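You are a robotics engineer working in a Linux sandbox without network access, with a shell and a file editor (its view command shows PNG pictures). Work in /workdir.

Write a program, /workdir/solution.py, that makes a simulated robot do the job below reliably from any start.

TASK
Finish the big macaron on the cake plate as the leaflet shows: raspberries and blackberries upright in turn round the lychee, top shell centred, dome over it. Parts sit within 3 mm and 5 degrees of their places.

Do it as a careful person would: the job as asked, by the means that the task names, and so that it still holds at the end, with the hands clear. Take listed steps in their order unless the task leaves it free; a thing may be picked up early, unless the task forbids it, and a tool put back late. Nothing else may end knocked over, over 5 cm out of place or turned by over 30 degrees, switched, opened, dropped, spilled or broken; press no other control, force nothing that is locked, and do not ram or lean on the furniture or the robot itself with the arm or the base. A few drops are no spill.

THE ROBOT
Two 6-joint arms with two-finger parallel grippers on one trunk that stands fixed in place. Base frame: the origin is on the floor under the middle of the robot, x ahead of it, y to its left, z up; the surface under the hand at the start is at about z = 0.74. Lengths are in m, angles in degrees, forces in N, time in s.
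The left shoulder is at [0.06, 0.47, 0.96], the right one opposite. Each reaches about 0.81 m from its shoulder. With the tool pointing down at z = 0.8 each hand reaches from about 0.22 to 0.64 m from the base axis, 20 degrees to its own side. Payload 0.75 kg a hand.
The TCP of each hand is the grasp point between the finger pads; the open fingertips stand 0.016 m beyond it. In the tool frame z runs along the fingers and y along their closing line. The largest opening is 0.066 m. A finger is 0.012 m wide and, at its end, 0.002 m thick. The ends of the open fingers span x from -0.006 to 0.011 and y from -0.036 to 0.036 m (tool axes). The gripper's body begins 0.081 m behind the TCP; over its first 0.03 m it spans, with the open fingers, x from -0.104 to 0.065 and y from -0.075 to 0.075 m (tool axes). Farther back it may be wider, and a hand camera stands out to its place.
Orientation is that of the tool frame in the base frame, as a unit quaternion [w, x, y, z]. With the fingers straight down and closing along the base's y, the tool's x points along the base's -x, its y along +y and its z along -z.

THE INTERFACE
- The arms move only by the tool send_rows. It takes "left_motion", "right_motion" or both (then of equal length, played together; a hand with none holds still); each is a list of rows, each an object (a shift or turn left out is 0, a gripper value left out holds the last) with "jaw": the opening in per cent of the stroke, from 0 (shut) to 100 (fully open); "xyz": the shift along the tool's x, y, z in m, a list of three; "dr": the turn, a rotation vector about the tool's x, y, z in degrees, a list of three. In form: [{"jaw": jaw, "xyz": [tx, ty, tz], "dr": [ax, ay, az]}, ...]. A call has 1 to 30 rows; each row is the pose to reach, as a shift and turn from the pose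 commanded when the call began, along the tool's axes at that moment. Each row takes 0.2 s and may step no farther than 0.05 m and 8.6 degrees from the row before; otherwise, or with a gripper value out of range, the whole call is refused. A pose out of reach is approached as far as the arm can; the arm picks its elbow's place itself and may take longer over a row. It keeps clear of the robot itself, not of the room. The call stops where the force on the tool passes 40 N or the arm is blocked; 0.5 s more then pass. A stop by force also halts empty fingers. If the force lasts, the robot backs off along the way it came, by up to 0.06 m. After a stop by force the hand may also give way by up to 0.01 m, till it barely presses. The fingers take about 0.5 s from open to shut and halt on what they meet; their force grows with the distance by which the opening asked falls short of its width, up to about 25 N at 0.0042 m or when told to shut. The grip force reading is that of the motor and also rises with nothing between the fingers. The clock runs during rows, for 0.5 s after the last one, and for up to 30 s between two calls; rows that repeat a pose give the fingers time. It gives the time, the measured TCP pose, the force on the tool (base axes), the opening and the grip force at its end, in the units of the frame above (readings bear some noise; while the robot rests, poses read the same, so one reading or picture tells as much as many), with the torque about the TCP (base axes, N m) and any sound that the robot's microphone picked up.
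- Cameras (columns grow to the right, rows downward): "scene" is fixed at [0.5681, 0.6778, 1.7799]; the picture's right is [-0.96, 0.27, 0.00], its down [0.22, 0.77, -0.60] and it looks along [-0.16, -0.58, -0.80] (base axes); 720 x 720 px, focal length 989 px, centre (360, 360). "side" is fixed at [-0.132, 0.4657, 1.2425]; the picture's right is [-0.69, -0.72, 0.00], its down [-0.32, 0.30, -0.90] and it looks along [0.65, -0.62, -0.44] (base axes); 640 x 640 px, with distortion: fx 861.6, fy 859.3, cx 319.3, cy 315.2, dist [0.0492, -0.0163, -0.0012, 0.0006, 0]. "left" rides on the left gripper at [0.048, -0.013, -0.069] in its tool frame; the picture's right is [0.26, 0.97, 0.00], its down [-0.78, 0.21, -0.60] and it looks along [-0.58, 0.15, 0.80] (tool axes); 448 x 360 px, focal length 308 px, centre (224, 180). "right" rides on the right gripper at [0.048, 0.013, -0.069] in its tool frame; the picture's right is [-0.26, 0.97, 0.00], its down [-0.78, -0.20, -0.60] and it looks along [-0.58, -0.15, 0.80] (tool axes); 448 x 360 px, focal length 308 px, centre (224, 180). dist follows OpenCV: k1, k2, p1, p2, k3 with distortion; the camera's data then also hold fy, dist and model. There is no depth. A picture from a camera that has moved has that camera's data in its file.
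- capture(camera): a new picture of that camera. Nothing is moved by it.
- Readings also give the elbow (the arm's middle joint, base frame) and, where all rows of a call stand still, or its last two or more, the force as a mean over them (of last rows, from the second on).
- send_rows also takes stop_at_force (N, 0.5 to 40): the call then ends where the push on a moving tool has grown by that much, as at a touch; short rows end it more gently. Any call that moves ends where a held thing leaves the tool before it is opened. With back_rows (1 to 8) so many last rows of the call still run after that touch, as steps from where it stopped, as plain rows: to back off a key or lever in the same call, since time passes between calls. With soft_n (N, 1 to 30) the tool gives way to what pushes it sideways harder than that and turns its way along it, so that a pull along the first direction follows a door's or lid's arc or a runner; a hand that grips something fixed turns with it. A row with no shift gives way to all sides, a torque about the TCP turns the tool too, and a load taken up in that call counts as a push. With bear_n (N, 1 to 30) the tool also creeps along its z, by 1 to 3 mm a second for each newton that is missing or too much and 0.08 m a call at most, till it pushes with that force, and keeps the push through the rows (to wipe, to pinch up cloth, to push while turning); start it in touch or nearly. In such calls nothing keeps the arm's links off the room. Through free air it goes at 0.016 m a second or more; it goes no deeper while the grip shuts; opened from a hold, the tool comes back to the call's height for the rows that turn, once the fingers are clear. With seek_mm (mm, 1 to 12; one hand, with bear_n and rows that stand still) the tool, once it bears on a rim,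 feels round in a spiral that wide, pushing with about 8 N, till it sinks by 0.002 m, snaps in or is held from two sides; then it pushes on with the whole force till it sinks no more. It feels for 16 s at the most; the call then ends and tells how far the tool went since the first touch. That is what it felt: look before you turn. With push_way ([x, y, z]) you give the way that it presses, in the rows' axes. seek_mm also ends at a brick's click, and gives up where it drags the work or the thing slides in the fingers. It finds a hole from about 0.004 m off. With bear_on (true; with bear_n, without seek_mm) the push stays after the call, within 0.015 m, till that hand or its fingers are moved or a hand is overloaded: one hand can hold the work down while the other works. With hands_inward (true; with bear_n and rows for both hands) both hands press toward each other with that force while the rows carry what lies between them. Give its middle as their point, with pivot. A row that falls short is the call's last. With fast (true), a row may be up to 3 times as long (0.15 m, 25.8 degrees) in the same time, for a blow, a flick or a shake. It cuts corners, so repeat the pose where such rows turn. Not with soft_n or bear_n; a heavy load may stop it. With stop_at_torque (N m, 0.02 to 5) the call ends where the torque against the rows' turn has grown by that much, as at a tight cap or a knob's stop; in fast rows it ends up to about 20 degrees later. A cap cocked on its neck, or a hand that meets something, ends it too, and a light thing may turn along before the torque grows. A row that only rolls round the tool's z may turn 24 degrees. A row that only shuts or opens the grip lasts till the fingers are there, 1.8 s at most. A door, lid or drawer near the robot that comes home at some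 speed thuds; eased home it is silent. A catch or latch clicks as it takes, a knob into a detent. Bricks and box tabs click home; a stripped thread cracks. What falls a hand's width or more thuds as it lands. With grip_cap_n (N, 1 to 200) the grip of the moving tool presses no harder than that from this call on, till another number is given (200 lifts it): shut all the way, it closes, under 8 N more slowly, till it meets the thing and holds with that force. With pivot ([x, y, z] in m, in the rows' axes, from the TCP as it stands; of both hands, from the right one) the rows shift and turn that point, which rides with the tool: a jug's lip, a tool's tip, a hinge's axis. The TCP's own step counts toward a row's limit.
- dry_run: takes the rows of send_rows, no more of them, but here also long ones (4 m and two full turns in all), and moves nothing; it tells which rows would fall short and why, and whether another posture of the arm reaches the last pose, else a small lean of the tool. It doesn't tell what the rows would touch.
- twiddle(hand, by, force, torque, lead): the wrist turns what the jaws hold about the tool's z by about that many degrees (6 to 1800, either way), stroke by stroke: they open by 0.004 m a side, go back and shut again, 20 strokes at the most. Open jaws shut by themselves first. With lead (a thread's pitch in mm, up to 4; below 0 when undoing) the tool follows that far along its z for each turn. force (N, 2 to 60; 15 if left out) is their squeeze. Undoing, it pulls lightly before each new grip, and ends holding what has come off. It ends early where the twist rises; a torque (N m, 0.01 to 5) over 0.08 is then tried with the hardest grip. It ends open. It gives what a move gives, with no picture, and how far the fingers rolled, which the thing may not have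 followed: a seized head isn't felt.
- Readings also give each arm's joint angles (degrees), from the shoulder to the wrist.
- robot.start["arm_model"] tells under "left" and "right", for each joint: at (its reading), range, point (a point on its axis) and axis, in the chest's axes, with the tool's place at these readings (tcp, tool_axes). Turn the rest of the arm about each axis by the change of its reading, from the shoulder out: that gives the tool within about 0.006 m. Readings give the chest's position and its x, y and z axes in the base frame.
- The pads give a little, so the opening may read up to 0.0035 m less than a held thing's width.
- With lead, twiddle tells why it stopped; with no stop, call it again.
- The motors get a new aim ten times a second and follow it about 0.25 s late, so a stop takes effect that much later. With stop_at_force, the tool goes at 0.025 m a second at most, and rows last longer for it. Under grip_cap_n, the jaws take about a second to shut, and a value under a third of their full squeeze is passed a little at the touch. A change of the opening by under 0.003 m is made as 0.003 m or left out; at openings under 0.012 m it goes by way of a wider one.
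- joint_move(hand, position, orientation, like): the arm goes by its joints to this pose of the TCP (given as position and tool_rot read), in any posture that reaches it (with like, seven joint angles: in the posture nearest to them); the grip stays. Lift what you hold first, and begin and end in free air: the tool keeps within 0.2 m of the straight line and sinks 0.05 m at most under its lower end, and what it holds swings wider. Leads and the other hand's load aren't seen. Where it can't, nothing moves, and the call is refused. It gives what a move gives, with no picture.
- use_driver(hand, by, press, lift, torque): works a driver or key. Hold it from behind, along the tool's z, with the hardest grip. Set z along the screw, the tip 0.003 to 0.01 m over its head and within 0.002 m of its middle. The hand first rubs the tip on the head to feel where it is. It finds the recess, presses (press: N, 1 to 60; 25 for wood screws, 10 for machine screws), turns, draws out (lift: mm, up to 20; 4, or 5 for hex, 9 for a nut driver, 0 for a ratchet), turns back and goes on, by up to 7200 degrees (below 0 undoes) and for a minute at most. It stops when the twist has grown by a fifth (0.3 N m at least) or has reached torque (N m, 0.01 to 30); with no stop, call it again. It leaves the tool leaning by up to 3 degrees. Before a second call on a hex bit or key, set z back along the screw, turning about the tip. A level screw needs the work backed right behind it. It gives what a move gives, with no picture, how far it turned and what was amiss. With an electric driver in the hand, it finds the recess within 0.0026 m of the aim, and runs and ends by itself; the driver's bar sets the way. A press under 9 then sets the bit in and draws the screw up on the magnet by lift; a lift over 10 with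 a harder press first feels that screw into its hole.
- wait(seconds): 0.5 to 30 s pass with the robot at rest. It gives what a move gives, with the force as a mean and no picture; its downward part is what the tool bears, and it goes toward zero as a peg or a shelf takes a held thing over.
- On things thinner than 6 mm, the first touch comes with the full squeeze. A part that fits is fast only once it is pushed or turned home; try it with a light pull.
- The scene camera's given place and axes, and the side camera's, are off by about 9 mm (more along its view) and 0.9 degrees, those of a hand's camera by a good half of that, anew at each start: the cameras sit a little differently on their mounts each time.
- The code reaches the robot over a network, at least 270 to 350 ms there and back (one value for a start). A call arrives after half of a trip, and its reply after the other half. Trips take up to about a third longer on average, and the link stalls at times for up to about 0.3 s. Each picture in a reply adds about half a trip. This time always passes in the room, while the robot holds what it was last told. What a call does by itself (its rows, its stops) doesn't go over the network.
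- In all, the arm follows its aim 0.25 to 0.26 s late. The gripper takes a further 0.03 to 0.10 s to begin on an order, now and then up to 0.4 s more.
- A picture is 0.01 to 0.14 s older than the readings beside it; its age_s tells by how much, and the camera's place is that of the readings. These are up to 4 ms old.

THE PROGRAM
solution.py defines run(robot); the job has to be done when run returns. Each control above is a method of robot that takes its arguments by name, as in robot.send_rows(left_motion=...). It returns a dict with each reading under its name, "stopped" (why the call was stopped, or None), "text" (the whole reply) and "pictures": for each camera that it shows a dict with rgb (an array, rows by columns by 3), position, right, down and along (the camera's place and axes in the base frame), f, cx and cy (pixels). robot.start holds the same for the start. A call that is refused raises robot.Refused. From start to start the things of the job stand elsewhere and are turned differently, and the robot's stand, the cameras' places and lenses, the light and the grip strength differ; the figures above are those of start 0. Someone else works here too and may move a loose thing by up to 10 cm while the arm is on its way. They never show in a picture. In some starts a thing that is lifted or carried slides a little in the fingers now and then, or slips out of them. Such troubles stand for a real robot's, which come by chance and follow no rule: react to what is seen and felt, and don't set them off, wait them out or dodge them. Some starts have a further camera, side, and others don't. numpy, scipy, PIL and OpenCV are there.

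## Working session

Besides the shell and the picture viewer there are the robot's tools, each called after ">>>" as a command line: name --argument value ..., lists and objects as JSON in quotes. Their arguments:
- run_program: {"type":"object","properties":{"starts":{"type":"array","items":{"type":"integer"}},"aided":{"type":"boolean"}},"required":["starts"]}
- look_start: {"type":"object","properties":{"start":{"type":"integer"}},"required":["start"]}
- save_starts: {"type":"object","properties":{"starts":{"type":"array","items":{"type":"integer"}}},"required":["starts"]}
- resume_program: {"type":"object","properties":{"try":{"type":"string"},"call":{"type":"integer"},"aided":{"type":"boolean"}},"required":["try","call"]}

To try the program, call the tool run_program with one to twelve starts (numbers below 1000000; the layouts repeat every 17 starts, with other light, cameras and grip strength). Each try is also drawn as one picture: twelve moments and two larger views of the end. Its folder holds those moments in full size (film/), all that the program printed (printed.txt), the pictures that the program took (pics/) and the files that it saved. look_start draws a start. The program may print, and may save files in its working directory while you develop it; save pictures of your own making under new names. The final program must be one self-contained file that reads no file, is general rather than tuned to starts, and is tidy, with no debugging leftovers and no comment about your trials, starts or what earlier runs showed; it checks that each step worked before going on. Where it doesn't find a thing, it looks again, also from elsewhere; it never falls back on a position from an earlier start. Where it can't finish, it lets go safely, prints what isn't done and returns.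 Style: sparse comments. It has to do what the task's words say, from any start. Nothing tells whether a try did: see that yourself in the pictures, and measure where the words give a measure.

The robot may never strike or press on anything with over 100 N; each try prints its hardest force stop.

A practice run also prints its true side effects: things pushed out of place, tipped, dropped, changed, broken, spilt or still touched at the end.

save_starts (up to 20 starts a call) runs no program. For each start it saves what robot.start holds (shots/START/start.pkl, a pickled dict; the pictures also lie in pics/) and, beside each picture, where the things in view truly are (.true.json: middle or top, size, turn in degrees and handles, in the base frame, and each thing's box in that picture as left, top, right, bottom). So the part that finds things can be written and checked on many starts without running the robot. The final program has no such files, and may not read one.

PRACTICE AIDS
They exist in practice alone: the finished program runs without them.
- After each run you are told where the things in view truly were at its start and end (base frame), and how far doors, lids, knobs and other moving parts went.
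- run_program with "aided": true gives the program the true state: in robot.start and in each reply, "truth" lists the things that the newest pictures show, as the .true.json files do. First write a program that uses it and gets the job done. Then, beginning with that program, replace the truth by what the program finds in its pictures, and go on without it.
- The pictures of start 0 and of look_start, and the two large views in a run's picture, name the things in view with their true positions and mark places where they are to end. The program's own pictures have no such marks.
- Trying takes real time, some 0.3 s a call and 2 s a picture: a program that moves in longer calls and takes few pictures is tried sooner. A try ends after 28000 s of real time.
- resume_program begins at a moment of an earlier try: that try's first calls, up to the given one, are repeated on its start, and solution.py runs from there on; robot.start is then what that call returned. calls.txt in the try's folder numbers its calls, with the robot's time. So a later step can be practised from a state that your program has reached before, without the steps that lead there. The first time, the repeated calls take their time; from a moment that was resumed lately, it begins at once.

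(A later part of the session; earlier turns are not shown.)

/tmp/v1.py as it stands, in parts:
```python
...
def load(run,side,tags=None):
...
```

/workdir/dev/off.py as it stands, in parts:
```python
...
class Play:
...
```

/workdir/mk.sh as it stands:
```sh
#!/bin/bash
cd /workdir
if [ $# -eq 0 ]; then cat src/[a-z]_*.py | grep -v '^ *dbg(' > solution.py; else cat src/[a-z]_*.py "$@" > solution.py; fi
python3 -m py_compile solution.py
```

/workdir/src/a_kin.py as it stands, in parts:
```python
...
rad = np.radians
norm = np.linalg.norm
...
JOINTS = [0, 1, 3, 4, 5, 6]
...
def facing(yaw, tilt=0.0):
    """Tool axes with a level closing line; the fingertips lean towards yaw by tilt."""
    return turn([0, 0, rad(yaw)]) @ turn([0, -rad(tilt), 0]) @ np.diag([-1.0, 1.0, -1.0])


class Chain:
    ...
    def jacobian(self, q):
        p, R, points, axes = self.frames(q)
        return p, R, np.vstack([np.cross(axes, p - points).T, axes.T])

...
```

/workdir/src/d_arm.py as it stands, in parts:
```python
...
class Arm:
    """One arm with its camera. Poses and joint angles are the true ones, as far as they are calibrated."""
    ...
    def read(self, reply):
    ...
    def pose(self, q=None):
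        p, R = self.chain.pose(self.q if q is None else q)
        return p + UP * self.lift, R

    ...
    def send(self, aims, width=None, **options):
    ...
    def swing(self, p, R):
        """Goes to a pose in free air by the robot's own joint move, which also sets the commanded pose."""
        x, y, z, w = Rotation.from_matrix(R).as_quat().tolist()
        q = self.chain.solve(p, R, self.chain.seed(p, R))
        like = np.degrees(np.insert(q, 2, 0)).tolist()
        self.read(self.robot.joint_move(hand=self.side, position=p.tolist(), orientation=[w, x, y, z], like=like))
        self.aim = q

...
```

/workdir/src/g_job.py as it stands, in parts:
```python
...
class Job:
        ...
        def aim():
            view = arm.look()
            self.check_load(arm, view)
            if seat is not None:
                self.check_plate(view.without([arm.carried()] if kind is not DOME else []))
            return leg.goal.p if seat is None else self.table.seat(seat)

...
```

```bash
cd /workdir; cat > /tmp/t.py <<'E'
exec(open('/workdir/dev/off.py').read())
np.set_printoptions(precision=2,suppress=True,linewidth=200,sign=' ',floatmode='fixed')
X=[];Y=[];E=[]
for run in('009_start1','009_start4','009_start10'):
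    rb=Play(run); A={k:Arm(rb,k) for k in('left','right')}
    for m in rb.d['moves']:
        a=A[m['side']]; r=rb.log[m['n']-1][2]; a.read(r); a.drag=m['drag']
        p,R,J=a.chain.jacobian(a.motors); tau=J.T@np.r_[r[a.side+'_contact_force'],r[a.side+'_torque']]
        X.append(np.degrees(m['goals'][-1]-m['q']+m['drag'].mean(0))); Y.append(tau); E.append(np.degrees(m['q'][2]))
X,Y,E=map(np.array,(X,Y,E))
for lo,hi in((0,45),(45,70),(70,130)):
    k=(E>lo)&(E<hi); print(lo,hi,k.sum())
    for j in range(6):
        c=np.polyfit(X[k,j],Y[k,j],1); print('  j',j,'slope %.2f corr %.2f sdX %.2f sdTau %.2f'%(c[0],np.corrcoef(X[k,j],Y[k,j])[0,1],X[k,j].std(),Y[k,j].std()))
rb=Play('009_start1'); last=None
for i,(n,kw,r) in enumerate(rb.log):
    if n=='send_rows' and 'left_motion' in kw:
        q=np.array(r['left_joint angles'])[JOINTS]
        if all(norm(x['xyz'])<1e-9 for x in kw['left_motion']): print(i+1,q,q-last)
        last=q
print(rb.log[236][1]); print(rb.log[236][2]['text'][:900])
E
python3 /tmp/t.py
```

```text
0 45 234
  j 0 slope 0.10 corr 0.02 sdX 0.07 sdTau 0.33
  j 1 slope 0.13 corr 0.07 sdX 0.36 sdTau 0.73
  j 2 slope 0.22 corr 0.19 sdX 0.74 sdTau 0.85
  j 3 slope -0.05 corr -0.05 sdX 0.10 sdTau 0.11
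  j 4 slope -0.53 corr -0.39 sdX 0.46 sdTau 0.62
  j 5 slope -0.00 corr -0.02 sdX 0.15 sdTau 0.02
45 70 116
  j 0 slope 0.32 corr 0.09 sdX 0.08 sdTau 0.28
  j 1 slope -2.74 corr -0.62 sdX 0.29 sdTau 1.27
  j 2 slope -0.26 corr -0.12 sdX 0.37 sdTau 0.79
  j 3 slope 0.10 corr 0.10 sdX 0.09 sdTau 0.10
  j 4 slope -0.65 corr -0.44 sdX 0.30 sdTau 0.44
  j 5 slope -0.02 corr -0.14 sdX 0.17 sdTau 0.03
70 130 408
  j 0 slope -0.23 corr -0.13 sdX 0.13 sdTau 0.23
  j 1 slope -0.71 corr -0.28 sdX 0.21 sdTau 0.55
  j 2 slope -0.66 corr -0.37 sdX 0.27 sdTau 0.48
  j 3 slope -0.01 corr -0.03 sdX 0.17 sdTau 0.08
  j 4 slope -0.29 corr -0.28 sdX 0.21 sdTau 0.22
  j 5 slope -0.01 corr -0.12 sdX 0.24 sdTau 0.02
58 [ 36.20  31.20 105.70   2.80  37.70  -1.90] [ 0.10  0.00  0.00  0.20 -0.20 -0.20]
78 [51.60 65.10 32.70  2.70 76.70 -2.50] [ 0.00 -0.10  0.00  0.00 -0.10  0.00]
92 [45.30 36.00 97.70  3.10 30.00 -2.40] [ 0.10  0.00 -0.10  0.10 -0.10  0.00]
107 [48.40 59.90 43.50  2.60 60.50 -2.10] [ 0.00 -0.10 -0.50 -0.10  0.80  0.00]
119 [ 33.30  32.30 105.10  -1.80  26.70   7.70] [ 0.00  0.00  0.00  0.00  0.00  0.00]
134 [54.00 65.20 34.00  2.70 64.50 -2.20] [ 0.00  0.00 -0.10  0.00  0.00  0.00]
146 [ 49.00  31.50 109.90 -40.60  27.00  80.80] [ 0.00  0.00 -0.20 -0.10  0.20 -0.10]
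159 [51.00 62.10 41.70  2.60 51.00 -2.00] [ 0.00  0.00  0.20  0.10 -0.20  0.00]
166 [29.30 40.20 88.00  2.70 40.70 -2.30] [ 0.00  0.00 -0.20  0.00  0.30  0.00]
187 [ 52.30  61.80  39.70   7.00  68.10 -22.60] [ 0.00 -0.10  0.00  0.00  0.00  0.00]
198 [33.90 44.60 79.40  2.50 44.70 -2.00] [ 0.00  0.00  0.00 -0.20  0.00  0.10]
215 [51.80 61.80 38.60 -5.30 70.70 38.30] [ 0.00  0.00 -0.70  0.00  0.40 -0.10]
226 [38.00 45.10 80.70  2.30 33.20 -1.90] [ 0.00  0.00 -0.10 -0.10  0.00  0.20]
247 [ 45.80  65.10  35.40  14.20  60.80 -33.20] [ 0.00  0.00  0.10  0.10  0.00 -0.20]
259 [ 46.20  39.40  93.80 -25.40  27.50  49.90] [ 0.00  0.00  0.00  0.10  0.00  0.00]
278 [ 57.30  63.90  37.90 -14.10  58.10  38.50] [ 0.00  0.00  0.00  0.00  0.00  0.00]
288 [37.10 36.10 97.10  3.50 30.80 -3.00] [ 0.10  0.00 -0.10  0.60  0.10 -0.70]
304 [ 48.40  65.00  32.20  12.50  69.00 -37.70] [ 0.00  0.00 -0.70  0.00  0.50  0.00]
{'left_motion': [{'xyz': [-0.00027442551324230935, 0.0006927831958853815, -0.00023667230149118778], 'dr': [-0.2734721792124287, 0.021107964354841545, 0.25416836700706613]}, {'xyz': [-0.00027442551324230935, 0.0006927831958853815, -0.00023667230149118778], 'dr': [-0.2734721792124287, 0.021107964354841545, 0.25416836700706613]}, {'xyz': [-0.00027442551324230935, 0.0006927831958853815, -0.00023667230149118778], 'dr': [-0.2734721792124287, 0.021107964354841545, 0.25416836700706613]}, {'xyz': [-0.0003401656349774311, 0.00022741989239805335, -0.00023481052667959662], 'dr': [-0.14000986012006705, 0.0018338224197635999, 0.18662145947030465]}]}
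time_s: 482.7
left_position: [0.4878, -0.0321, 0.802]
left_tool_rot: [0.15, 0.592, 0.781, -0.129]
left_contact_force: [1.4, -1.6, 0.4]
left_torque: [0.03, 0.05, -0.01]
left_grip_width: 0.018
left_grip_force: 4.6
left_joint angles: [46.0, 64.6, 0.0, 34.8, 13.5, 61.6, -32.8]
left_elbow: [0.266, 0.257, 1.0352]
right_position: [0.3384, -0.4494, 1.0017]
right_tool_rot: [0.016, -0.069, 0.997, -0.03]
right_contact_force: [-0.7, -1.0, 0.6]
right_torque: [0.01, -0.05, -0.03]
right_grip_width: 0.066
right_grip_force: 0.0
right_joint angles: [6.8, -15.0, 0.0, 117.3, -3.7, 76.0, -0.3]
right_elbow: [0.04, -0.472, 1.265]
left joints allow a turn about the tool's z of: [140.0, -200.0]
chest position: [-0.0001, 0.0001, 0.9597]
chest axes: [[1.0, 0.0, 0.0], [0.0, 1.0, 0.0], [0.0, 0.0, 1.0]]
```

```bash
cd /workdir; cat > dev/x3.py <<'E'
def run(robot):
    a=Arm(robot,'left'); rng=np.random.default_rng(0); REC=[]
    def rec(tag):
        r=robot.log[-1][2]; J=a.chain.jacobian(a.motors)[2]
        REC.append((tag,a.aim.copy(),a.motors.copy(),J.T@np.r_[r['left_contact_force'],r['left_torque']]))
    def jm(q):
        p,R=a.chain.pose(q); a.swing(p,R); rec('jm')
    a.swing(np.array([.35,.45,1.0]),facing(0))
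    for el in (33,75):
        q0=rad([-5 if a.chain.axes[0,2]>0 else 5,50-(el-33)*.4,el,0,75-(el-33)*.6,0]); jm(q0)
        for i in range(3): a.send([a.aim]*3); rec('hold')
        for i in range(6): a.send([q0+rad([0,0,0,0,.3*(-1)**i,0])]*3); rec('wrist')
        for d in np.r_[np.arange(1,5),np.arange(3,-5,-1),np.arange(-3,1)]*.4: a.send([q0+rad([0,0,d,0,0,0])]*3); rec('elbow')
        for d in np.r_[np.arange(1,5),np.arange(3,-5,-1),np.arange(-3,1)]*.4: jm(q0+rad([0,0,d,0,0,0]))
        for i in range(10):
            q=q0+rad([0,-1,2,0,-1,0])*rng.normal()*1.5; a.send([q]*4); rec('null'); a.send([q]*4); rec('hold')
    pickle.dump(REC,open('rec.pkl','wb'))
E
./mk.sh dev/x3.py dev/dbg.py
```

```text
(no output)
```

>>> run_program --starts '[1]'

```text
start 1: the program ran to its end; ended at 180 s after 125 calls; force stops 0; side effects: none; picture: runs/010_start1/film.png
truly, at the start (base frame, m): cake plate middle [0.452, -0.041, 0.757], turned -90.0 degrees; raspberry middle [0.401, 0.208, 0.754], turned -89.0 degrees; blackberry middle [0.453, 0.106, 0.754], turned -39.0 degrees; raspberry middle [0.402, 0.157, 0.754], turned 11.0 degrees; blackberry middle [0.503, 0.209, 0.754], turned 61.0 degrees; raspberry middle [0.402, 0.106, 0.754], turned 111.0 degrees; blackberry middle [0.504, 0.158, 0.754], turned 161.0 degrees; raspberry middle [0.452, 0.208, 0.754], turned -149.0 degrees; blackberry middle [0.504, 0.107, 0.754], turned -99.0 degrees; peeled lychee middle [0.453, 0.157, 0.753], turned -89.0 degrees; rose topped shell middle [0.287, -0.062, 0.757], turned -119.0 degrees; cake dome middle [0.534, -0.301, 0.798], turned 50.0 degrees; shell saucer middle [0.32, -0.245, 0.742], turned -90.0 degrees; fruit dish middle [0.453, 0.157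, 0.745], turned -89.0 degrees
truly, at the end (base frame, m): cake plate middle [0.452, -0.041, 0.757], turned -90.0 degrees; raspberry middle [0.401, 0.208, 0.754], turned -89.0 degrees; blackberry middle [0.453, 0.106, 0.754], turned -39.0 degrees; raspberry middle [0.402, 0.157, 0.754], turned 11.0 degrees; blackberry middle [0.503, 0.209, 0.754], turned 61.0 degrees; raspberry middle [0.402, 0.106, 0.754], turned 111.0 degrees; blackberry middle [0.504, 0.158, 0.754], turned 161.0 degrees; raspberry middle [0.452, 0.208, 0.754], turned -149.0 degrees; blackberry middle [0.504, 0.107, 0.754], turned -99.0 degrees; peeled lychee middle [0.453, 0.157, 0.753], turned -89.0 degrees; rose topped shell middle [0.287, -0.062, 0.757], turned -119.0 degrees; cake dome middle [0.534, -0.301, 0.798], turned 50.0 degrees; shell saucer middle [0.32, -0.245, 0.742], turned -90.0 degrees; fruit dish middle [0.453, 0.157, 0.745], turned -89.0 degrees
calls 125 pics 0 time 179.4
```

```bash
cd /workdir; python3 - <<'E'
import pickle,numpy as np,glob
np.set_printoptions(precision=2,suppress=True,linewidth=200,sign=' ',floatmode='fixed')
R=pickle.load(open(sorted(glob.glob('runs/*/rec.pkl'))[-1],'rb')); n=len(R)//2
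for k in(0,n):
  q0=R[k][1]
  for t,aim,q,tau in R[k:k+(n if k==0 else 42)]: print(t[:4].ljust(4),np.degrees(aim-q0)[[1,2,4]],np.degrees(q-q0)[[1,2,4]],tau[[1,2,4]])
E
```

```text
jm   [ 0.00  0.00  0.00] [-0.15  2.10 -0.51] [ 0.31  0.93  0.99]
hold [ 0.00  0.00  0.00] [-0.11  2.00 -0.53] [ 0.14  0.78  0.90]
hold [ 0.00  0.00  0.00] [-0.09  1.97 -0.57] [ 0.19  0.76  0.84]
hold [ 0.00  0.00  0.00] [-0.10  1.93 -0.59] [ 0.19  0.75  0.83]
wris [ 0.00 -0.00  0.30] [ 0.26  1.18 -0.10] [ 0.44  1.17  1.15]
wris [ 0.00 -0.00 -0.30] [ 0.81  0.17  0.10] [ 0.20  0.09  0.01]
wris [ 0.00 -0.00  0.30] [ 0.81  0.48  0.08] [-0.63 -0.52 -0.28]
wris [ 0.00 -0.00 -0.30] [ 0.82  0.43 -0.23] [-0.14 -0.38 -0.35]
wris [ 0.00 -0.00  0.30] [ 0.77  1.36 -0.13] [ 0.85  1.09  0.80]
wris [ 0.00 -0.00 -0.30] [ 0.76  1.31 -0.25] [ 0.14  0.22  0.21]
elbo [ 0.00  0.40 -0.00] [ 0.73  1.20 -0.28] [ 0.40  0.20  0.01]
elbo [ 0.00  0.80 -0.00] [ 0.72  1.76 -0.40] [-0.25 -0.65 -0.61]
elbo [ 0.00  1.20 -0.00] [ 0.70  2.11 -0.40] [-0.73 -0.78 -0.50]
elbo [ 0.00  1.60 -0.00] [ 0.66  2.79 -0.51] [-0.53 -0.78 -0.60]
elbo [ 0.00  1.20 -0.00] [ 0.76  1.68  0.13] [ 0.48  1.06  0.98]
elbo [ 0.00  0.80 -0.00] [ 0.83  0.81  0.31] [-0.60 -0.61 -0.37]
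elbo [ 0.00  0.40 -0.00] [ 0.84  0.86  0.08] [-0.59 -0.65 -0.42]
elbo [ 0.00 -0.00 -0.00] [ 0.83  0.90 -0.07] [ 0.10 -0.17 -0.25]
elbo [ 0.00 -0.40 -0.00] [ 0.88  0.44  0.05] [ 0.62  0.75  0.59]
elbo [ 0.00 -0.80 -0.00] [ 0.92 -0.21 -0.10] [ 0.12  0.26  0.25]
elbo [ 0.00 -1.20 -0.00] [ 0.93 -0.46 -0.12] [-0.00  0.22  0.27]
elbo [ 0.00 -1.60 -0.00] [ 0.84  0.10 -0.74] [-0.50 -0.84 -0.73]
elbo [ 0.00 -1.20 -0.00] [ 0.87 -0.30 -0.29] [-0.63 -0.59 -0.35]
elbo [ 0.00 -0.80 -0.00] [ 0.87  0.06 -0.15] [ 0.45  0.59  0.43]
elbo [ 0.00 -0.40 -0.00] [ 0.86  0.27 -0.02] [ 0.74  1.08  0.86]
elbo [ 0.00 -0.00 -0.00] [ 0.87  0.49  0.10] [ 0.97  1.12  0.76]
jm   [ 0.00  0.40  0.00] [ 0.84  0.80 -0.09] [-0.21 -0.22 -0.15]
jm   [ 0.00  0.80  0.00] [ 0.81  2.05 -0.35] [ 0.78  0.88  0.56]
jm   [ 0.00  1.20  0.00] [ 0.77  2.40 -0.69] [-0.36 -0.77 -0.69]
jm   [ 0.00  1.60  0.00] [ 0.77  2.41 -0.33] [ 0.35  0.07 -0.10]
jm   [ 0.00  1.20  0.00] [ 0.84  1.38  0.38] [ 0.49  1.12  1.05]
jm   [ 0.00  0.80  0.00] [ 0.91  1.09  0.44] [ 0.77  1.11  0.87]
jm   [ 0.00  0.40  0.00] [ 0.83  1.63 -0.44] [ 0.02 -0.35 -0.41]
jm   [ 0.00  0.00  0.00] [ 0.92  0.59  0.17] [ 0.95  1.32  1.02]
jm   [-0.00 -0.40 -0.00] [ 0.93 -0.18  0.45] [ 0.00  0.07  0.10]
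jm   [-0.00 -0.80 -0.00] [ 1.15 -1.27  0.83] [ 0.90  1.31  1.10]
jm   [-0.00 -1.20 -0.00] [ 1.08 -0.78  0.09] [-0.30 -0.58 -0.53]
jm   [-0.00 -1.60 -0.00] [ 1.07 -0.73 -0.32] [ 0.13 -0.26 -0.38]
jm   [-0.00 -1.20 -0.00] [ 1.04 -0.32 -0.44] [-0.27 -0.85 -0.86]
jm   [-0.00 -0.80 -0.00] [ 1.02  0.00 -0.25] [ 0.17  0.21  0.13]
jm   [-0.00 -0.40 -0.00] [ 0.99  0.93 -0.68] [-0.56 -0.95 -0.79]
jm   [ 0.00  0.00  0.00] [ 0.93  1.13 -0.49] [-0.21 -0.67 -0.68]
null [-0.19  0.38 -0.19] [ 0.89  1.25 -0.57] [-0.49 -0.86 -0.75]
hold [-0.19  0.38 -0.19] [ 0.86  1.33 -0.59] [-0.58 -0.94 -0.77]
null [ 0.20 -0.40  0.20] [ 0.86  1.33 -0.59] [-0.08  0.12  0.19]
hold [ 0.20 -0.40  0.20] [ 0.88  1.24 -0.55] [ 0.29  0.27  0.14]
null [-0.96  1.92 -0.96] [ 0.77  3.09 -1.49] [-0.40 -0.74 -0.67]
hold [-0.96  1.92 -0.96] [ 0.74  3.06 -1.46] [ 0.27 -0.31 -0.54]
null [-0.16  0.31 -0.16] [ 0.73  2.61 -1.05] [ 0.67  0.41  0.06]
hold [-0.16  0.31 -0.16] [ 0.72  2.55 -1.02] [ 0.61  0.54  0.27]
null [ 0.80 -1.61  0.80] [ 0.79  0.56  0.02] [ 0.84  1.38  1.18]
hold [ 0.80 -1.61  0.80] [ 0.80  0.52  0.02] [ 0.29  0.75  0.72]
null [-0.54  1.08 -0.54] [ 0.71  2.20 -0.78] [-0.78 -1.20 -0.95]
hold [-0.54  1.08 -0.54] [ 0.66  2.29 -0.81] [-0.44 -0.97 -0.89]
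null [-1.96  3.91 -1.96] [ 0.20  4.41 -1.95] [-0.67 -1.48 -1.30]
hold [-1.96  3.91 -1.96] [ 0.16  4.44 -1.94] [-0.05 -1.07 -1.19]
null [-1.42  2.84 -1.42] [ 0.15  4.35 -1.95] [ 0.81  0.55  0.14]
hold [-1.42  2.84 -1.42] [ 0.08  4.22 -1.81] [ 0.07  0.07  0.02]
null [ 1.06 -2.11  1.06] [ 1.63 -1.38  0.95] [ 0.07  0.45  0.53]
hold [ 1.06 -2.11  1.06] [ 1.68 -1.45  0.98] [ 0.70  0.85  0.64]
null [ 1.90 -3.80  1.90] [ 2.06 -2.14  1.26] [ 0.69  1.08  0.94]
hold [ 1.90 -3.80  1.90] [ 2.11 -2.24  1.31] [ 1.05  1.48  1.24]
jm   [ 0.00  0.00  0.00] [ 2.12 -0.08  0.39] [ 0.49 -0.65 -0.60]
hold [ 0.00  0.00  0.00] [ 2.03  0.14  0.24] [ 0.04 -1.00 -0.72]
hold [ 0.00  0.00  0.00] [ 1.97  0.19  0.25] [ 0.83 -0.35 -0.51]
hold [ 0.00  0.00  0.00] [ 1.93  0.21  0.26] [-0.47 -1.01 -0.55]
wris [ 0.00 -0.00  0.30] [ 1.91  0.20  0.28] [ 0.59 -0.32 -0.42]
wris [ 0.00 -0.00 -0.30] [ 1.88  0.23  0.06] [ 0.26 -0.09 -0.11]
wris [ 0.00 -0.00  0.30] [ 1.81  0.48 -0.08] [-0.00 -0.89 -0.61]
wris [ 0.00 -0.00 -0.30] [ 1.78  0.47 -0.05] [ 1.02  0.41 -0.07]
wris [ 0.00 -0.00  0.30] [ 1.76  0.38  0.00] [-0.22 -1.01 -0.66]
wris [ 0.00 -0.00 -0.30] [ 1.73  0.35  0.07] [ 1.01  0.78  0.19]
elbo [ 0.00  0.40 -0.00] [ 1.67  0.45  0.20] [-0.01 -0.42 -0.33]
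elbo [ 0.00  0.80 -0.00] [ 1.67  0.83  0.04] [ 0.15 -0.74 -0.53]
elbo [ 0.00  1.20 -0.00] [ 1.63  1.47 -0.19] [ 0.32 -0.41 -0.39]
elbo [ 0.00  1.60 -0.00] [ 1.63  1.44  0.25] [ 0.29 -0.24 -0.32]
elbo [ 0.00  1.20 -0.00] [ 1.60  1.46  0.27] [ 0.21  0.03  0.01]
elbo [ 0.00  0.80 -0.00] [ 1.58  1.15  0.40] [ 0.21  0.07 -0.02]
elbo [ 0.00  0.40 -0.00] [ 1.52  0.90  0.38] [ 0.18  0.16  0.09]
elbo [ 0.00 -0.00 -0.00] [ 1.53  0.67  0.11] [ 0.27  0.15  0.06]
elbo [ 0.00 -0.40 -0.00] [ 1.51  0.21  0.28] [ 0.42  0.37  0.12]
elbo [ 0.00 -0.80 -0.00] [ 1.51  0.00  0.28] [ 0.94  0.76  0.27]
elbo [ 0.00 -1.20 -0.00] [ 1.50 -0.41  0.26] [ 0.83  0.88  0.39]
elbo [ 0.00 -1.60 -0.00] [ 1.46 -0.66  0.23] [ 0.26  0.34  0.15]
elbo [ 0.00 -1.20 -0.00] [ 1.41 -0.62 -0.06] [ 0.18 -0.47 -0.36]
elbo [ 0.00 -0.80 -0.00] [ 1.42 -0.23 -0.27] [-0.35 -0.97 -0.56]
elbo [ 0.00 -0.40 -0.00] [ 1.39  0.07 -0.20] [-0.18 -0.90 -0.56]
elbo [ 0.00 -0.00 -0.00] [ 1.36  0.31  0.04] [-0.14 -0.30 -0.22]
jm   [ 0.00  0.40  0.00] [ 1.38  0.61 -0.10] [-0.11 -0.63 -0.38]
jm   [ 0.00  0.80  0.00] [ 1.32  1.01 -0.02] [ 0.07 -0.16 -0.16]
jm   [ 0.00  1.20  0.00] [ 1.34  1.27  0.03] [-0.38 -0.79 -0.47]
jm   [ 0.00  1.60  0.00] [ 1.34  1.80  0.07] [-0.48 -1.14 -0.65]
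jm   [ 0.00  1.20  0.00] [ 1.30  1.91 -0.20] [ 0.19 -0.34 -0.26]
jm   [ 0.00  0.80  0.00] [ 1.28  1.65  0.06] [ 0.90  0.80  0.23]
jm   [ 0.00  0.40  0.00] [ 1.30  1.07  0.26] [-0.22  0.23  0.21]
jm   [ 0.00  0.00  0.00] [ 1.27  0.97  0.08] [ 0.69  0.90  0.45]
jm   [-0.00 -0.40 -0.00] [ 1.27  0.41 -0.07] [ 0.43  0.08 -0.06]
jm   [-0.00 -0.80 -0.00] [ 1.25 -0.01  0.04] [ 0.47  0.75  0.35]
jm   [-0.00 -1.20 -0.00] [ 1.30 -0.56  0.24] [ 0.64  0.73  0.30]
jm   [-0.00 -1.60 -0.00] [ 1.26 -0.88  0.13] [ 0.30 -0.08 -0.10]
jm   [-0.00 -1.20 -0.00] [ 1.24 -0.82  0.02] [-0.28 -0.82 -0.46]
jm   [-0.00 -0.80 -0.00] [ 1.23 -0.35 -0.20] [-0.12 -0.77 -0.47]
jm   [-0.00 -0.40 -0.00] [ 1.20 -0.18 -0.13] [-0.03 -0.53 -0.42]
jm   [ 0.00  0.00  0.00] [ 1.21  0.05 -0.03] [-0.08 -0.72 -0.50]
```

```bash
cd /workdir; cat > dev/x3.py <<'E'
def run(robot):
    a=Arm(robot,'left'); REC=[]
    def go(tag,rows,**k):
        r=robot.send_rows(left_motion=rows,**k); a.read(r); REC.append((tag,a.motors.copy(),np.array(r['left_position']),r['left_contact_force']))
    a.swing(np.array([.35,.45,1.0]),facing(0))
    q0=rad([-5 if a.chain.axes[0,2]>0 else 5,52,28,0,77,0]); a.swing(*a.chain.pose(q0))
    for i in range(3): go('pre',[{'xyz':[0,.002*(-1)**i,0]}]*2)
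    for s in (0,1e-6,2e-5,1e-4,3e-4,1e-3):
        for i in range(8): go(f'y{s}',[{'xyz':[0,s*(-1)**i,0]}]*2)
    for s in (.01,.3):
        for i in range(8): go(f'rz{s}',[{'dr':[0,0,s*(-1)**i]}]*2)
    for st in (5e-5,2e-4):
        n=int(.0015/st)
        for d in (1,1,1,1,-1,-1,-1,-1): go(f'creep{st}',[{'xyz':[0,0,d*st*(k+1)]} for k in range(n)])
    for d in (1,1,1,1,-1,-1,-1,-1): go('one',[{'xyz':[0,0,d*.0015]}])
    for d in (1,1,1,1,-1,-1,-1,-1): go('saf',[{'xyz':[0,0,d*.0015]}],stop_at_force=30)
    pickle.dump(REC,open('rec.pkl','wb'))
E
./mk.sh dev/x3.py dev/dbg.py
```

```text
(no output)
```

>>> run_program --starts '[1]' --aided true

```text
start 1: the program ran to its end; ended at 179 s after 101 calls; force stops 0; side effects: none; picture: runs/011_start1/film.png
truly, at the start (base frame, m): cake plate middle [0.452, -0.041, 0.757], turned -90.0 degrees; raspberry middle [0.401, 0.208, 0.754], turned -89.0 degrees; blackberry middle [0.453, 0.106, 0.754], turned -39.0 degrees; raspberry middle [0.402, 0.157, 0.754], turned 11.0 degrees; blackberry middle [0.503, 0.209, 0.754], turned 61.0 degrees; raspberry middle [0.402, 0.106, 0.754], turned 111.0 degrees; blackberry middle [0.504, 0.158, 0.754], turned 161.0 degrees; raspberry middle [0.452, 0.208, 0.754], turned -149.0 degrees; blackberry middle [0.504, 0.107, 0.754], turned -99.0 degrees; peeled lychee middle [0.453, 0.157, 0.753], turned -89.0 degrees; rose topped shell middle [0.287, -0.062, 0.757], turned -119.0 degrees; cake dome middle [0.534, -0.301, 0.798], turned 50.0 degrees; shell saucer middle [0.32, -0.245, 0.742], turned -90.0 degrees; fruit dish middle [0.453, 0.157, 0.745], turned -89.0 degrees
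truly, at the end (base frame, m): cake plate middle [0.452, -0.041, 0.757], turned -90.0 degrees; raspberry middle [0.401, 0.208, 0.754], turned -89.0 degrees; blackberry middle [0.453, 0.106, 0.754], turned -39.0 degrees; raspberry middle [0.402, 0.157, 0.754], turned 11.0 degrees; blackberry middle [0.503, 0.209, 0.754], turned 61.0 degrees; raspberry middle [0.402, 0.106, 0.754], turned 111.0 degrees; blackberry middle [0.504, 0.158, 0.754], turned 161.0 degrees; raspberry middle [0.452, 0.208, 0.754], turned -149.0 degrees; blackberry middle [0.504, 0.107, 0.754], turned -99.0 degrees; peeled lychee middle [0.453, 0.157, 0.753], turned -89.0 degrees; rose topped shell middle [0.287, -0.062, 0.757], turned -119.0 degrees; cake dome middle [0.534, -0.301, 0.798], turned 50.0 degrees; shell saucer middle [0.32, -0.245, 0.742], turned -90.0 degrees; fruit dish middle [0.453, 0.157, 0.745], turned -89.0 degrees
calls 101 pics 0 time 178.9
```

```bash
cd /workdir; python3 - <<'E'
import pickle,numpy as np,glob,itertools
np.set_printoptions(precision=2,suppress=True,linewidth=200,sign=' ',floatmode='fixed')
R=pickle.load(open(sorted(glob.glob('runs/*/rec.pkl'))[-1],'rb'))
for t,g in itertools.groupby(R,key=lambda r:r[0]):
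    g=list(g); print(t.ljust(11),'elbow',np.array([np.degrees(r[1][2])-28 for r in g]),'z',np.array([(r[2][2]-R[0][2][2])*1e3 for r in g]),'Fx',np.array([r[3][0] for r in g]).round(0))
E
```

```text
pre         elbow [ 0.39  0.69  0.65] z [ 0.00 -1.00 -1.30] Fx [-5.00  3.00  1.00]
y0          elbow [ 0.68  0.79  0.79  0.77  0.77  0.81  0.82  0.87] z [-1.50 -1.70 -1.80 -2.00 -2.10 -2.30 -2.40 -2.50] Fx [ 1.00  1.00 -0.00  0.00 -1.00 -0.00  1.00  0.00]
y1e-06      elbow [ 0.88  0.91  0.92  0.89  0.90  0.91  0.91  0.91] z [-2.60 -2.70 -2.80 -2.80 -2.90 -3.00 -3.00 -3.10] Fx [ 0.00  0.00 -0.00  0.00  0.00  0.00 -0.00 -0.00]
y2e-05      elbow [ 0.89  0.90  0.90  0.90  0.91  0.91  0.91  0.91] z [-3.10 -3.20 -3.30 -3.30 -3.60 -3.60 -3.60 -3.70] Fx [ 0.00 -0.00 -1.00  0.00  0.00  0.00 -0.00  0.00]
y0.0001     elbow [ 0.91  0.92  0.88  0.80  0.97  0.89  0.86  1.42] z [-3.70 -3.80 -3.70 -3.60 -3.80 -3.90 -3.80 -6.40] Fx [-0.00 -0.00 -4.00 -3.00  3.00 -3.00 -2.00  2.00]
y0.0003     elbow [ 1.39  1.39  1.22  1.19  0.40 -0.06 -0.09 -0.16] z [-6.30 -6.30 -5.40 -5.20 -2.00  0.30 -0.70 -0.70] Fx [-2.00 -0.00 -4.00 -4.00 -6.00 -5.00 -5.00 -4.00]
y0.001      elbow [-0.16 -0.12  0.34  0.32  0.27  0.02  0.14  0.14] z [-0.70 -0.80 -2.80 -3.00 -3.20 -2.50 -2.60 -2.70] Fx [-4.00 -0.00  2.00 -0.00  2.00 -5.00  1.00  0.00]
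rz0.01      elbow [ 0.15 -0.80 -0.26 -0.31 -0.34 -0.30 -0.32 -0.43] z [-2.80  0.50 -1.70 -1.80 -1.90 -1.90 -2.00 -2.00] Fx [ 0.00 -5.00 -0.00 -0.00 -2.00 -1.00 -1.00 -3.00]
rz0.3       elbow [ 0.42  0.43  0.48  0.50  0.92  0.45  1.43  1.38] z [-5.00 -5.20 -5.30 -5.40 -7.60 -5.50 -9.60 -9.50] Fx [ 4.00  3.00  3.00  2.00  4.00 -4.00  4.00  0.00]
creep5e-05  elbow [ 1.33  0.98  1.40  0.60  0.88  1.05  1.13  1.83] z [ -9.10  -6.90  -8.70  -6.10 -12.00 -12.70 -12.60 -14.40] Fx [-3.00 -1.00  2.00 -5.00  2.00 -1.00  1.00  2.00]
creep0.0002 elbow [ 1.22  0.92  0.34  0.64  1.51  1.49  0.86 -0.23] z [-10.90  -9.00  -6.40  -7.50 -12.00 -12.00  -8.90  -3.80] Fx [ 3.00  3.00 -4.00 -2.00  4.00  3.00  2.00 -5.00]
one         elbow [-0.46 -1.01 -0.90 -0.94 -0.59  1.31  1.18  1.12] z [ -2.70  -3.20  -3.20  -5.50  -7.20 -17.10 -16.80 -16.60] Fx [-3.00 -5.00 -1.00  2.00  2.00  5.00  0.00 -1.00]
saf         elbow [ 0.89  0.57 -0.47  0.18  0.05  0.38  0.48  1.26] z [-15.10 -13.20  -7.80 -10.40 -10.40 -11.30 -11.80 -15.80] Fx [-1.00 -3.00 -4.00  3.00 -3.00  6.00  4.00  7.00]
```

```bash
cd /workdir && ls && cat mk.sh && wc -l src/*.py dev/*.py && cat src/a_kin.py src/b_things.py
```

```text
__pycache__
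dev
mk.sh
pics
runs
shots
solution.py
src
start0
#!/bin/bash
cd /workdir
if [ $# -eq 0 ]; then cat src/[a-z]_*.py | grep -v '^ *dbg(' > solution.py; else cat src/[a-z]_*.py "$@" > solution.py; fi
python3 -m py_compile solution.py
  124 src/a_kin.py
   94 src/b_things.py
  179 src/c_vision.py
  274 src/d_arm.py
  138 src/e_table.py
  152 src/f_plan.py
  240 src/g_job.py
   59 dev/ctl0.py
   49 dev/dbg.py
   34 dev/e1.py
   34 dev/e2.py
   12 dev/ev.py
   40 dev/explib.py
   28 dev/kin.py
   27 dev/off.py
   12 dev/sheet.py
   25 dev/vis0.py
   45 dev/x1.py
   12 dev/x2.py
   17 dev/x3.py
 1595 total
"""Finishes the berry macaron: berries, lychee, top shell and dome, guided by the hand cameras."""
import copy
import itertools

import cv2
import numpy as np
from scipy.ndimage import map_coordinates
from scipy.optimize import least_squares
from scipy.spatial.transform import Rotation

rad = np.radians
norm = np.linalg.norm
MM = 1e-3
UP = np.array([0.0, 0.0, 1.0])
JOINTS = [0, 1, 3, 4, 5, 6]


def turn(vector):
    return cv2.Rodrigues(np.asarray(vector, float))[0]


def turn_of(matrix):
    return cv2.Rodrigues(np.asarray(matrix, float))[0].ravel()


def tidy(matrix):
    u, _, v = np.linalg.svd(np.asarray(matrix, float))
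    return u @ v


def wrap(angle, period=360.0):
    return (angle + period / 2) % period - period / 2


def ring(n, phase=0.0):
    a = phase + np.arange(n) * 2 * np.pi / n
    return np.stack([np.cos(a), np.sin(a), 0 * a], 1)


def at(xy, z):
    return np.array([xy[0], xy[1], z])


def gap(a, b):
    return float(np.hypot(a[0] - b[0], a[1] - b[1]))


def bearing(vector):
    return float(np.degrees(np.arctan2(vector[1], vector[0])))


def facing(yaw, tilt=0.0):
    """Tool axes with a level closing line; the fingertips lean towards yaw by tilt."""
    return turn([0, 0, rad(yaw)]) @ turn([0, -rad(tilt), 0]) @ np.diag([-1.0, 1.0, -1.0])


class Chain:
    """Kinematics of one arm."""

    def __init__(self, start, side):
        model = start["arm_model"][side]
        origin, axes = np.array(start["chest position"]), np.array(start["chest axes"]).T
        self.home = rad(model["at"])[JOINTS]
        self.limits = rad(model["range"])[JOINTS]
        self.points = np.array(model["point"])[JOINTS] @ axes.T + origin
        self.axes = np.array(model["axis"])[JOINTS] @ axes.T
        self.axes /= norm(self.axes, axis=1)[:, None]
        self.p = axes @ np.array(model["tcp"]) + origin
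        self.R = tidy(axes @ np.array(model["tool_axes"]).T)
        self.shoulder = self.points[1]

    def frames(self, q):
        R, t, points, axes = np.eye(3), np.zeros(3), [], []
        for point, axis, angle in zip(self.points, self.axes, q - self.home):
            points.append(R @ point + t)
            axes.append(R @ axis)
            R = R @ turn(axis * angle)
            t = points[-1] - R @ point
        return R @ self.p + t, R @ self.R, np.array(points), np.array(axes)

    def pose(self, q):
        return self.frames(q)[:2]

    def jacobian(self, q):
        p, R, points, axes = self.frames(q)
        return p, R, np.vstack([np.cross(axes, p - points).T, axes.T])

    def seed(self, p, R):
        """Closed-form joint angles with the elbow up, or None out of reach."""
        elbow, wrist = self.points[2], self.points[4]
        was, now = wrist - self.shoulder, p + R @ self.R.T @ (wrist - self.p) - self.shoulder
        a, b = norm(elbow - self.shoulder), norm(wrist - elbow)
        if not abs(a - b) + 0.02 < norm(now) < a + b - 0.002:
            return None

        def angles(w):
            d = norm(w)
            return np.array([rad(bearing(w)) * np.sign(self.axes[0, 2]),
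                             -np.arcsin(w[2] / d) - np.arccos((a * a + d * d - b * b) / (2 * a * d)),
                             -np.arccos((a * a + b * b - d * d) / (2 * a * b))])

        q = self.home.copy()
        q[:3] += wrap(angles(now) - angles(was), 2 * np.pi)
        axes = self.frames(q)[3]
        along, across = axes[3] * np.sign(self.axes[3] @ (wrist - elbow)), axes[4]
        below = np.cross(across, along)
        q[3] -= np.arctan2(R[:, 2] @ across, R[:, 2] @ below) * np.sign(np.cross(across, below) @ axes[3])
        q[4] = np.arccos(np.clip(R[:, 2] @ along, -1, 1))
        _, reached, _, axes = self.frames(q)
        q[5] = wrap(q[5] + turn_of(R @ reached.T) @ axes[5], 2 * np.pi)
        return q

    def solve(self, p, R, q):
        q = q.copy()
        for _ in range(30):
            pp, RR, J = self.jacobian(q)
            error = np.r_[p - pp, turn_of(R @ RR.T)]
            if np.abs(error).max() < 2e-5:
                return q
            step = np.linalg.solve(J.T @ J + 1e-7 * np.eye(6), J.T @ error)
            q += step / max(1.0, np.abs(step).max() / 0.3)
        return None


TABLE = 0.740
DISH_FLOOR = TABLE + 0.004
WELL_RING = 0.03205
STROKE, PAD_X, TIP_Z = 0.066, 0.0033, 0.0167


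def lathe(profile, n=48):
    """Surface points of a round thing from (radius, height) pairs in mm."""
    profile = np.array(profile, float)
    return (ring(n) * profile[:, :1, None] + UP * profile[:, 1:, None]).reshape(-1, 3) * MM


def ramp(value, low, high):
    return np.clip((value - low) / (high - low), 0, 1)


class Outline:
    """A convex outline, the picture channel that rises across it, and the least rise."""

    def __init__(self, points, channel, rise, count):
        self.points, self.channel, self.rise, self.count = points, channel, rise, count


class Grip:
    """How a part is held, in mm: its width, the fingertips' height on it, how deep it sits between the pads,
    how much wider the jaws go to let go, and how high above its place it arrives. The force is in N."""

    def __init__(self, width, low, depth, release, hover, force):
        self.width, self.low, self.depth, self.release, self.hover = np.array([width, low, depth, release, hover]) * MM
        self.force = force

    def base(self, tilt):
        """Where the base of the upright part lies in the tool frame."""
        height = self.low + 0.005 * abs(np.sin(rad(tilt))) + self.depth * np.cos(rad(tilt))
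        return np.array([PAD_X, 0, TIP_Z - self.depth]) - facing(0, tilt)[2] * height


class Kind:
    """A sort of part. solids are (radius, top, rounding) in mm, the gripped one first;
    blob and middle are the radius and height of the patch that has its colour."""

    def __init__(self, name, solids, blob, middle, colour, outlines, grip=None, yaws=(0,)):
        self.name, self.colour, self.outlines, self.grip, self.yaws = name, colour, outlines, grip, yaws
        self.solids, self.blob, self.middle = np.array(solids) * MM, blob * MM, middle * MM
        self.radius, self.height = self.solids[:, :2].max(0)
        radius, top, rounding = solids[-1]
        self.hull = lathe([(radius, 0), (radius, top - rounding), (radius - rounding, top), (radius / 2, 0)], 24)


class Thing:
    """A part on the map: p is the middle of its base."""

    def __init__(self, kind, p, R=np.eye(3)):
        self.kind, self.p, self.R = kind, p, R

    def points(self):
        return self.kind.outlines[0].points @ self.R.T + self.p

    def centre(self):
        return self.p + self.R[:, 2] * self.kind.middle


BERRY_SHAPE = lathe([(6.7, 0.4), (7.9, 2), (8.6, 3.6), (9.0, 5), (9.3, 8), (9.14, 10.8), (8.65, 13.3),
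                     (7.85, 15.5), (6.75, 17.4), (5.4, 18.9), (3.8, 20.1), (1.5, 20.9)], 32)
LYCHEE_SHAPE = lathe([(10.3, 0.4), (11.8, 2.3), (12.7, 4.2), (13.3, 6), (13.7, 9.5), (13.4, 11.6),
                      (12.5, 13.8), (11.0, 16), (9.1, 18), (7.5, 19)], 32)
SHELL_SHAPE = lathe([(45.5, 0.5), (45.9, 4), (45, 8), (39, 11.5), (30, 14)], 72)
ROSE_SHAPE = lathe([(11.9, 17), (13.15, 22), (13.8, 28), (9.2, 33)])
KNOB_SHAPE = lathe([(10.45, 92.2), (11.45, 103), (11.45, 114), (10.2, 116)])
DISH_SHAPE = np.vstack([lathe([(14, 11), (13, 2)], 32) + corner for corner in ring(4, np.pi / 4) * 0.1004])
WELLS = ring(8) * WELL_RING

RASPBERRY = Kind("raspberry", [(9.4, 21, 9)], 9.5, 10, lambda v: ramp(v.rg, 0.4, 0.7),
                 [Outline(BERRY_SHAPE, "green", 0.13, 48)], Grip(18.2, 7, 3, 7, 28, 4))
BLACKBERRY = Kind("blackberry", [(9.4, 21, 9)], 9.5, 10,
                  lambda v: ramp(v.green, 0.75, 0.5) * ramp(v.rg, 0.3, 0.12) * ramp(v.gb, -0.08, -0.2),
                  [Outline(BERRY_SHAPE, "green", 0.13, 48)], Grip(18.2, 7, 3, 7, 28, 4))
LYCHEE = Kind("lychee", [(13.7, 19, 8)], 13.7, 10,
              lambda v: ramp(v.gb, -0.31, -0.22) * ramp(v.rg, -0.05, -0.11) * ramp(v.green, 0.6, 0.9),
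              [Outline(LYCHEE_SHAPE, "cool", 0.022, 48)], Grip(26.5, 8, 3, 5, 28, 4))
SHELL = Kind("top shell", [(14, 33, 4), (46, 16, 8)], 46, 8, lambda v: ramp(v.rg - v.gb, 0.33, 0.5),
             [Outline(SHELL_SHAPE, "unpink", 0.06, 72), Outline(ROSE_SHAPE, "unred", 0.1, 40)], Grip(26, 19, 6, 12, 20, 5))
DOME = Kind("dome", [(12, 116, 2), (66, 93, 40)], 12, 107, lambda v: ramp(v.gb, 0.12, 0.35),
            [Outline(KNOB_SHAPE, "cool", 0.08, 48)], Grip(22.5, 100, 7, 14, 88, 22))
PLATE = Kind("cake plate", [(45.5, 35, 0), (60, 17, 0), (78, 10, 0)], 78, 12,
             lambda v: ramp(v.gb, -0.07, -0.16) * ramp(v.green, 0.4, 0.6),
             [Outline(lathe([(78.05, 10.2), (77.9, 5.1)], 120), "warm", 0.06, 96)])
DISH = Kind("fruit dish", [(85, 4, 0)], 90, 5, PLATE.colour, [Outline(DISH_SHAPE, "warm", 0.06, 96)],
            yaws=range(0, 90, 15))
CREAM_EDGE = Outline(lathe([(44.4, 35), (44.4, 30.8)], 96), "cool", 0.025, 64)
WELL_EDGES = ([Outline(lathe([(11.1, 35)], 32) + well, "light", 0.04, 20) for well in WELLS]
              + [Outline(lathe([(15.7, 35)], 32), "light", 0.04, 28)])
```

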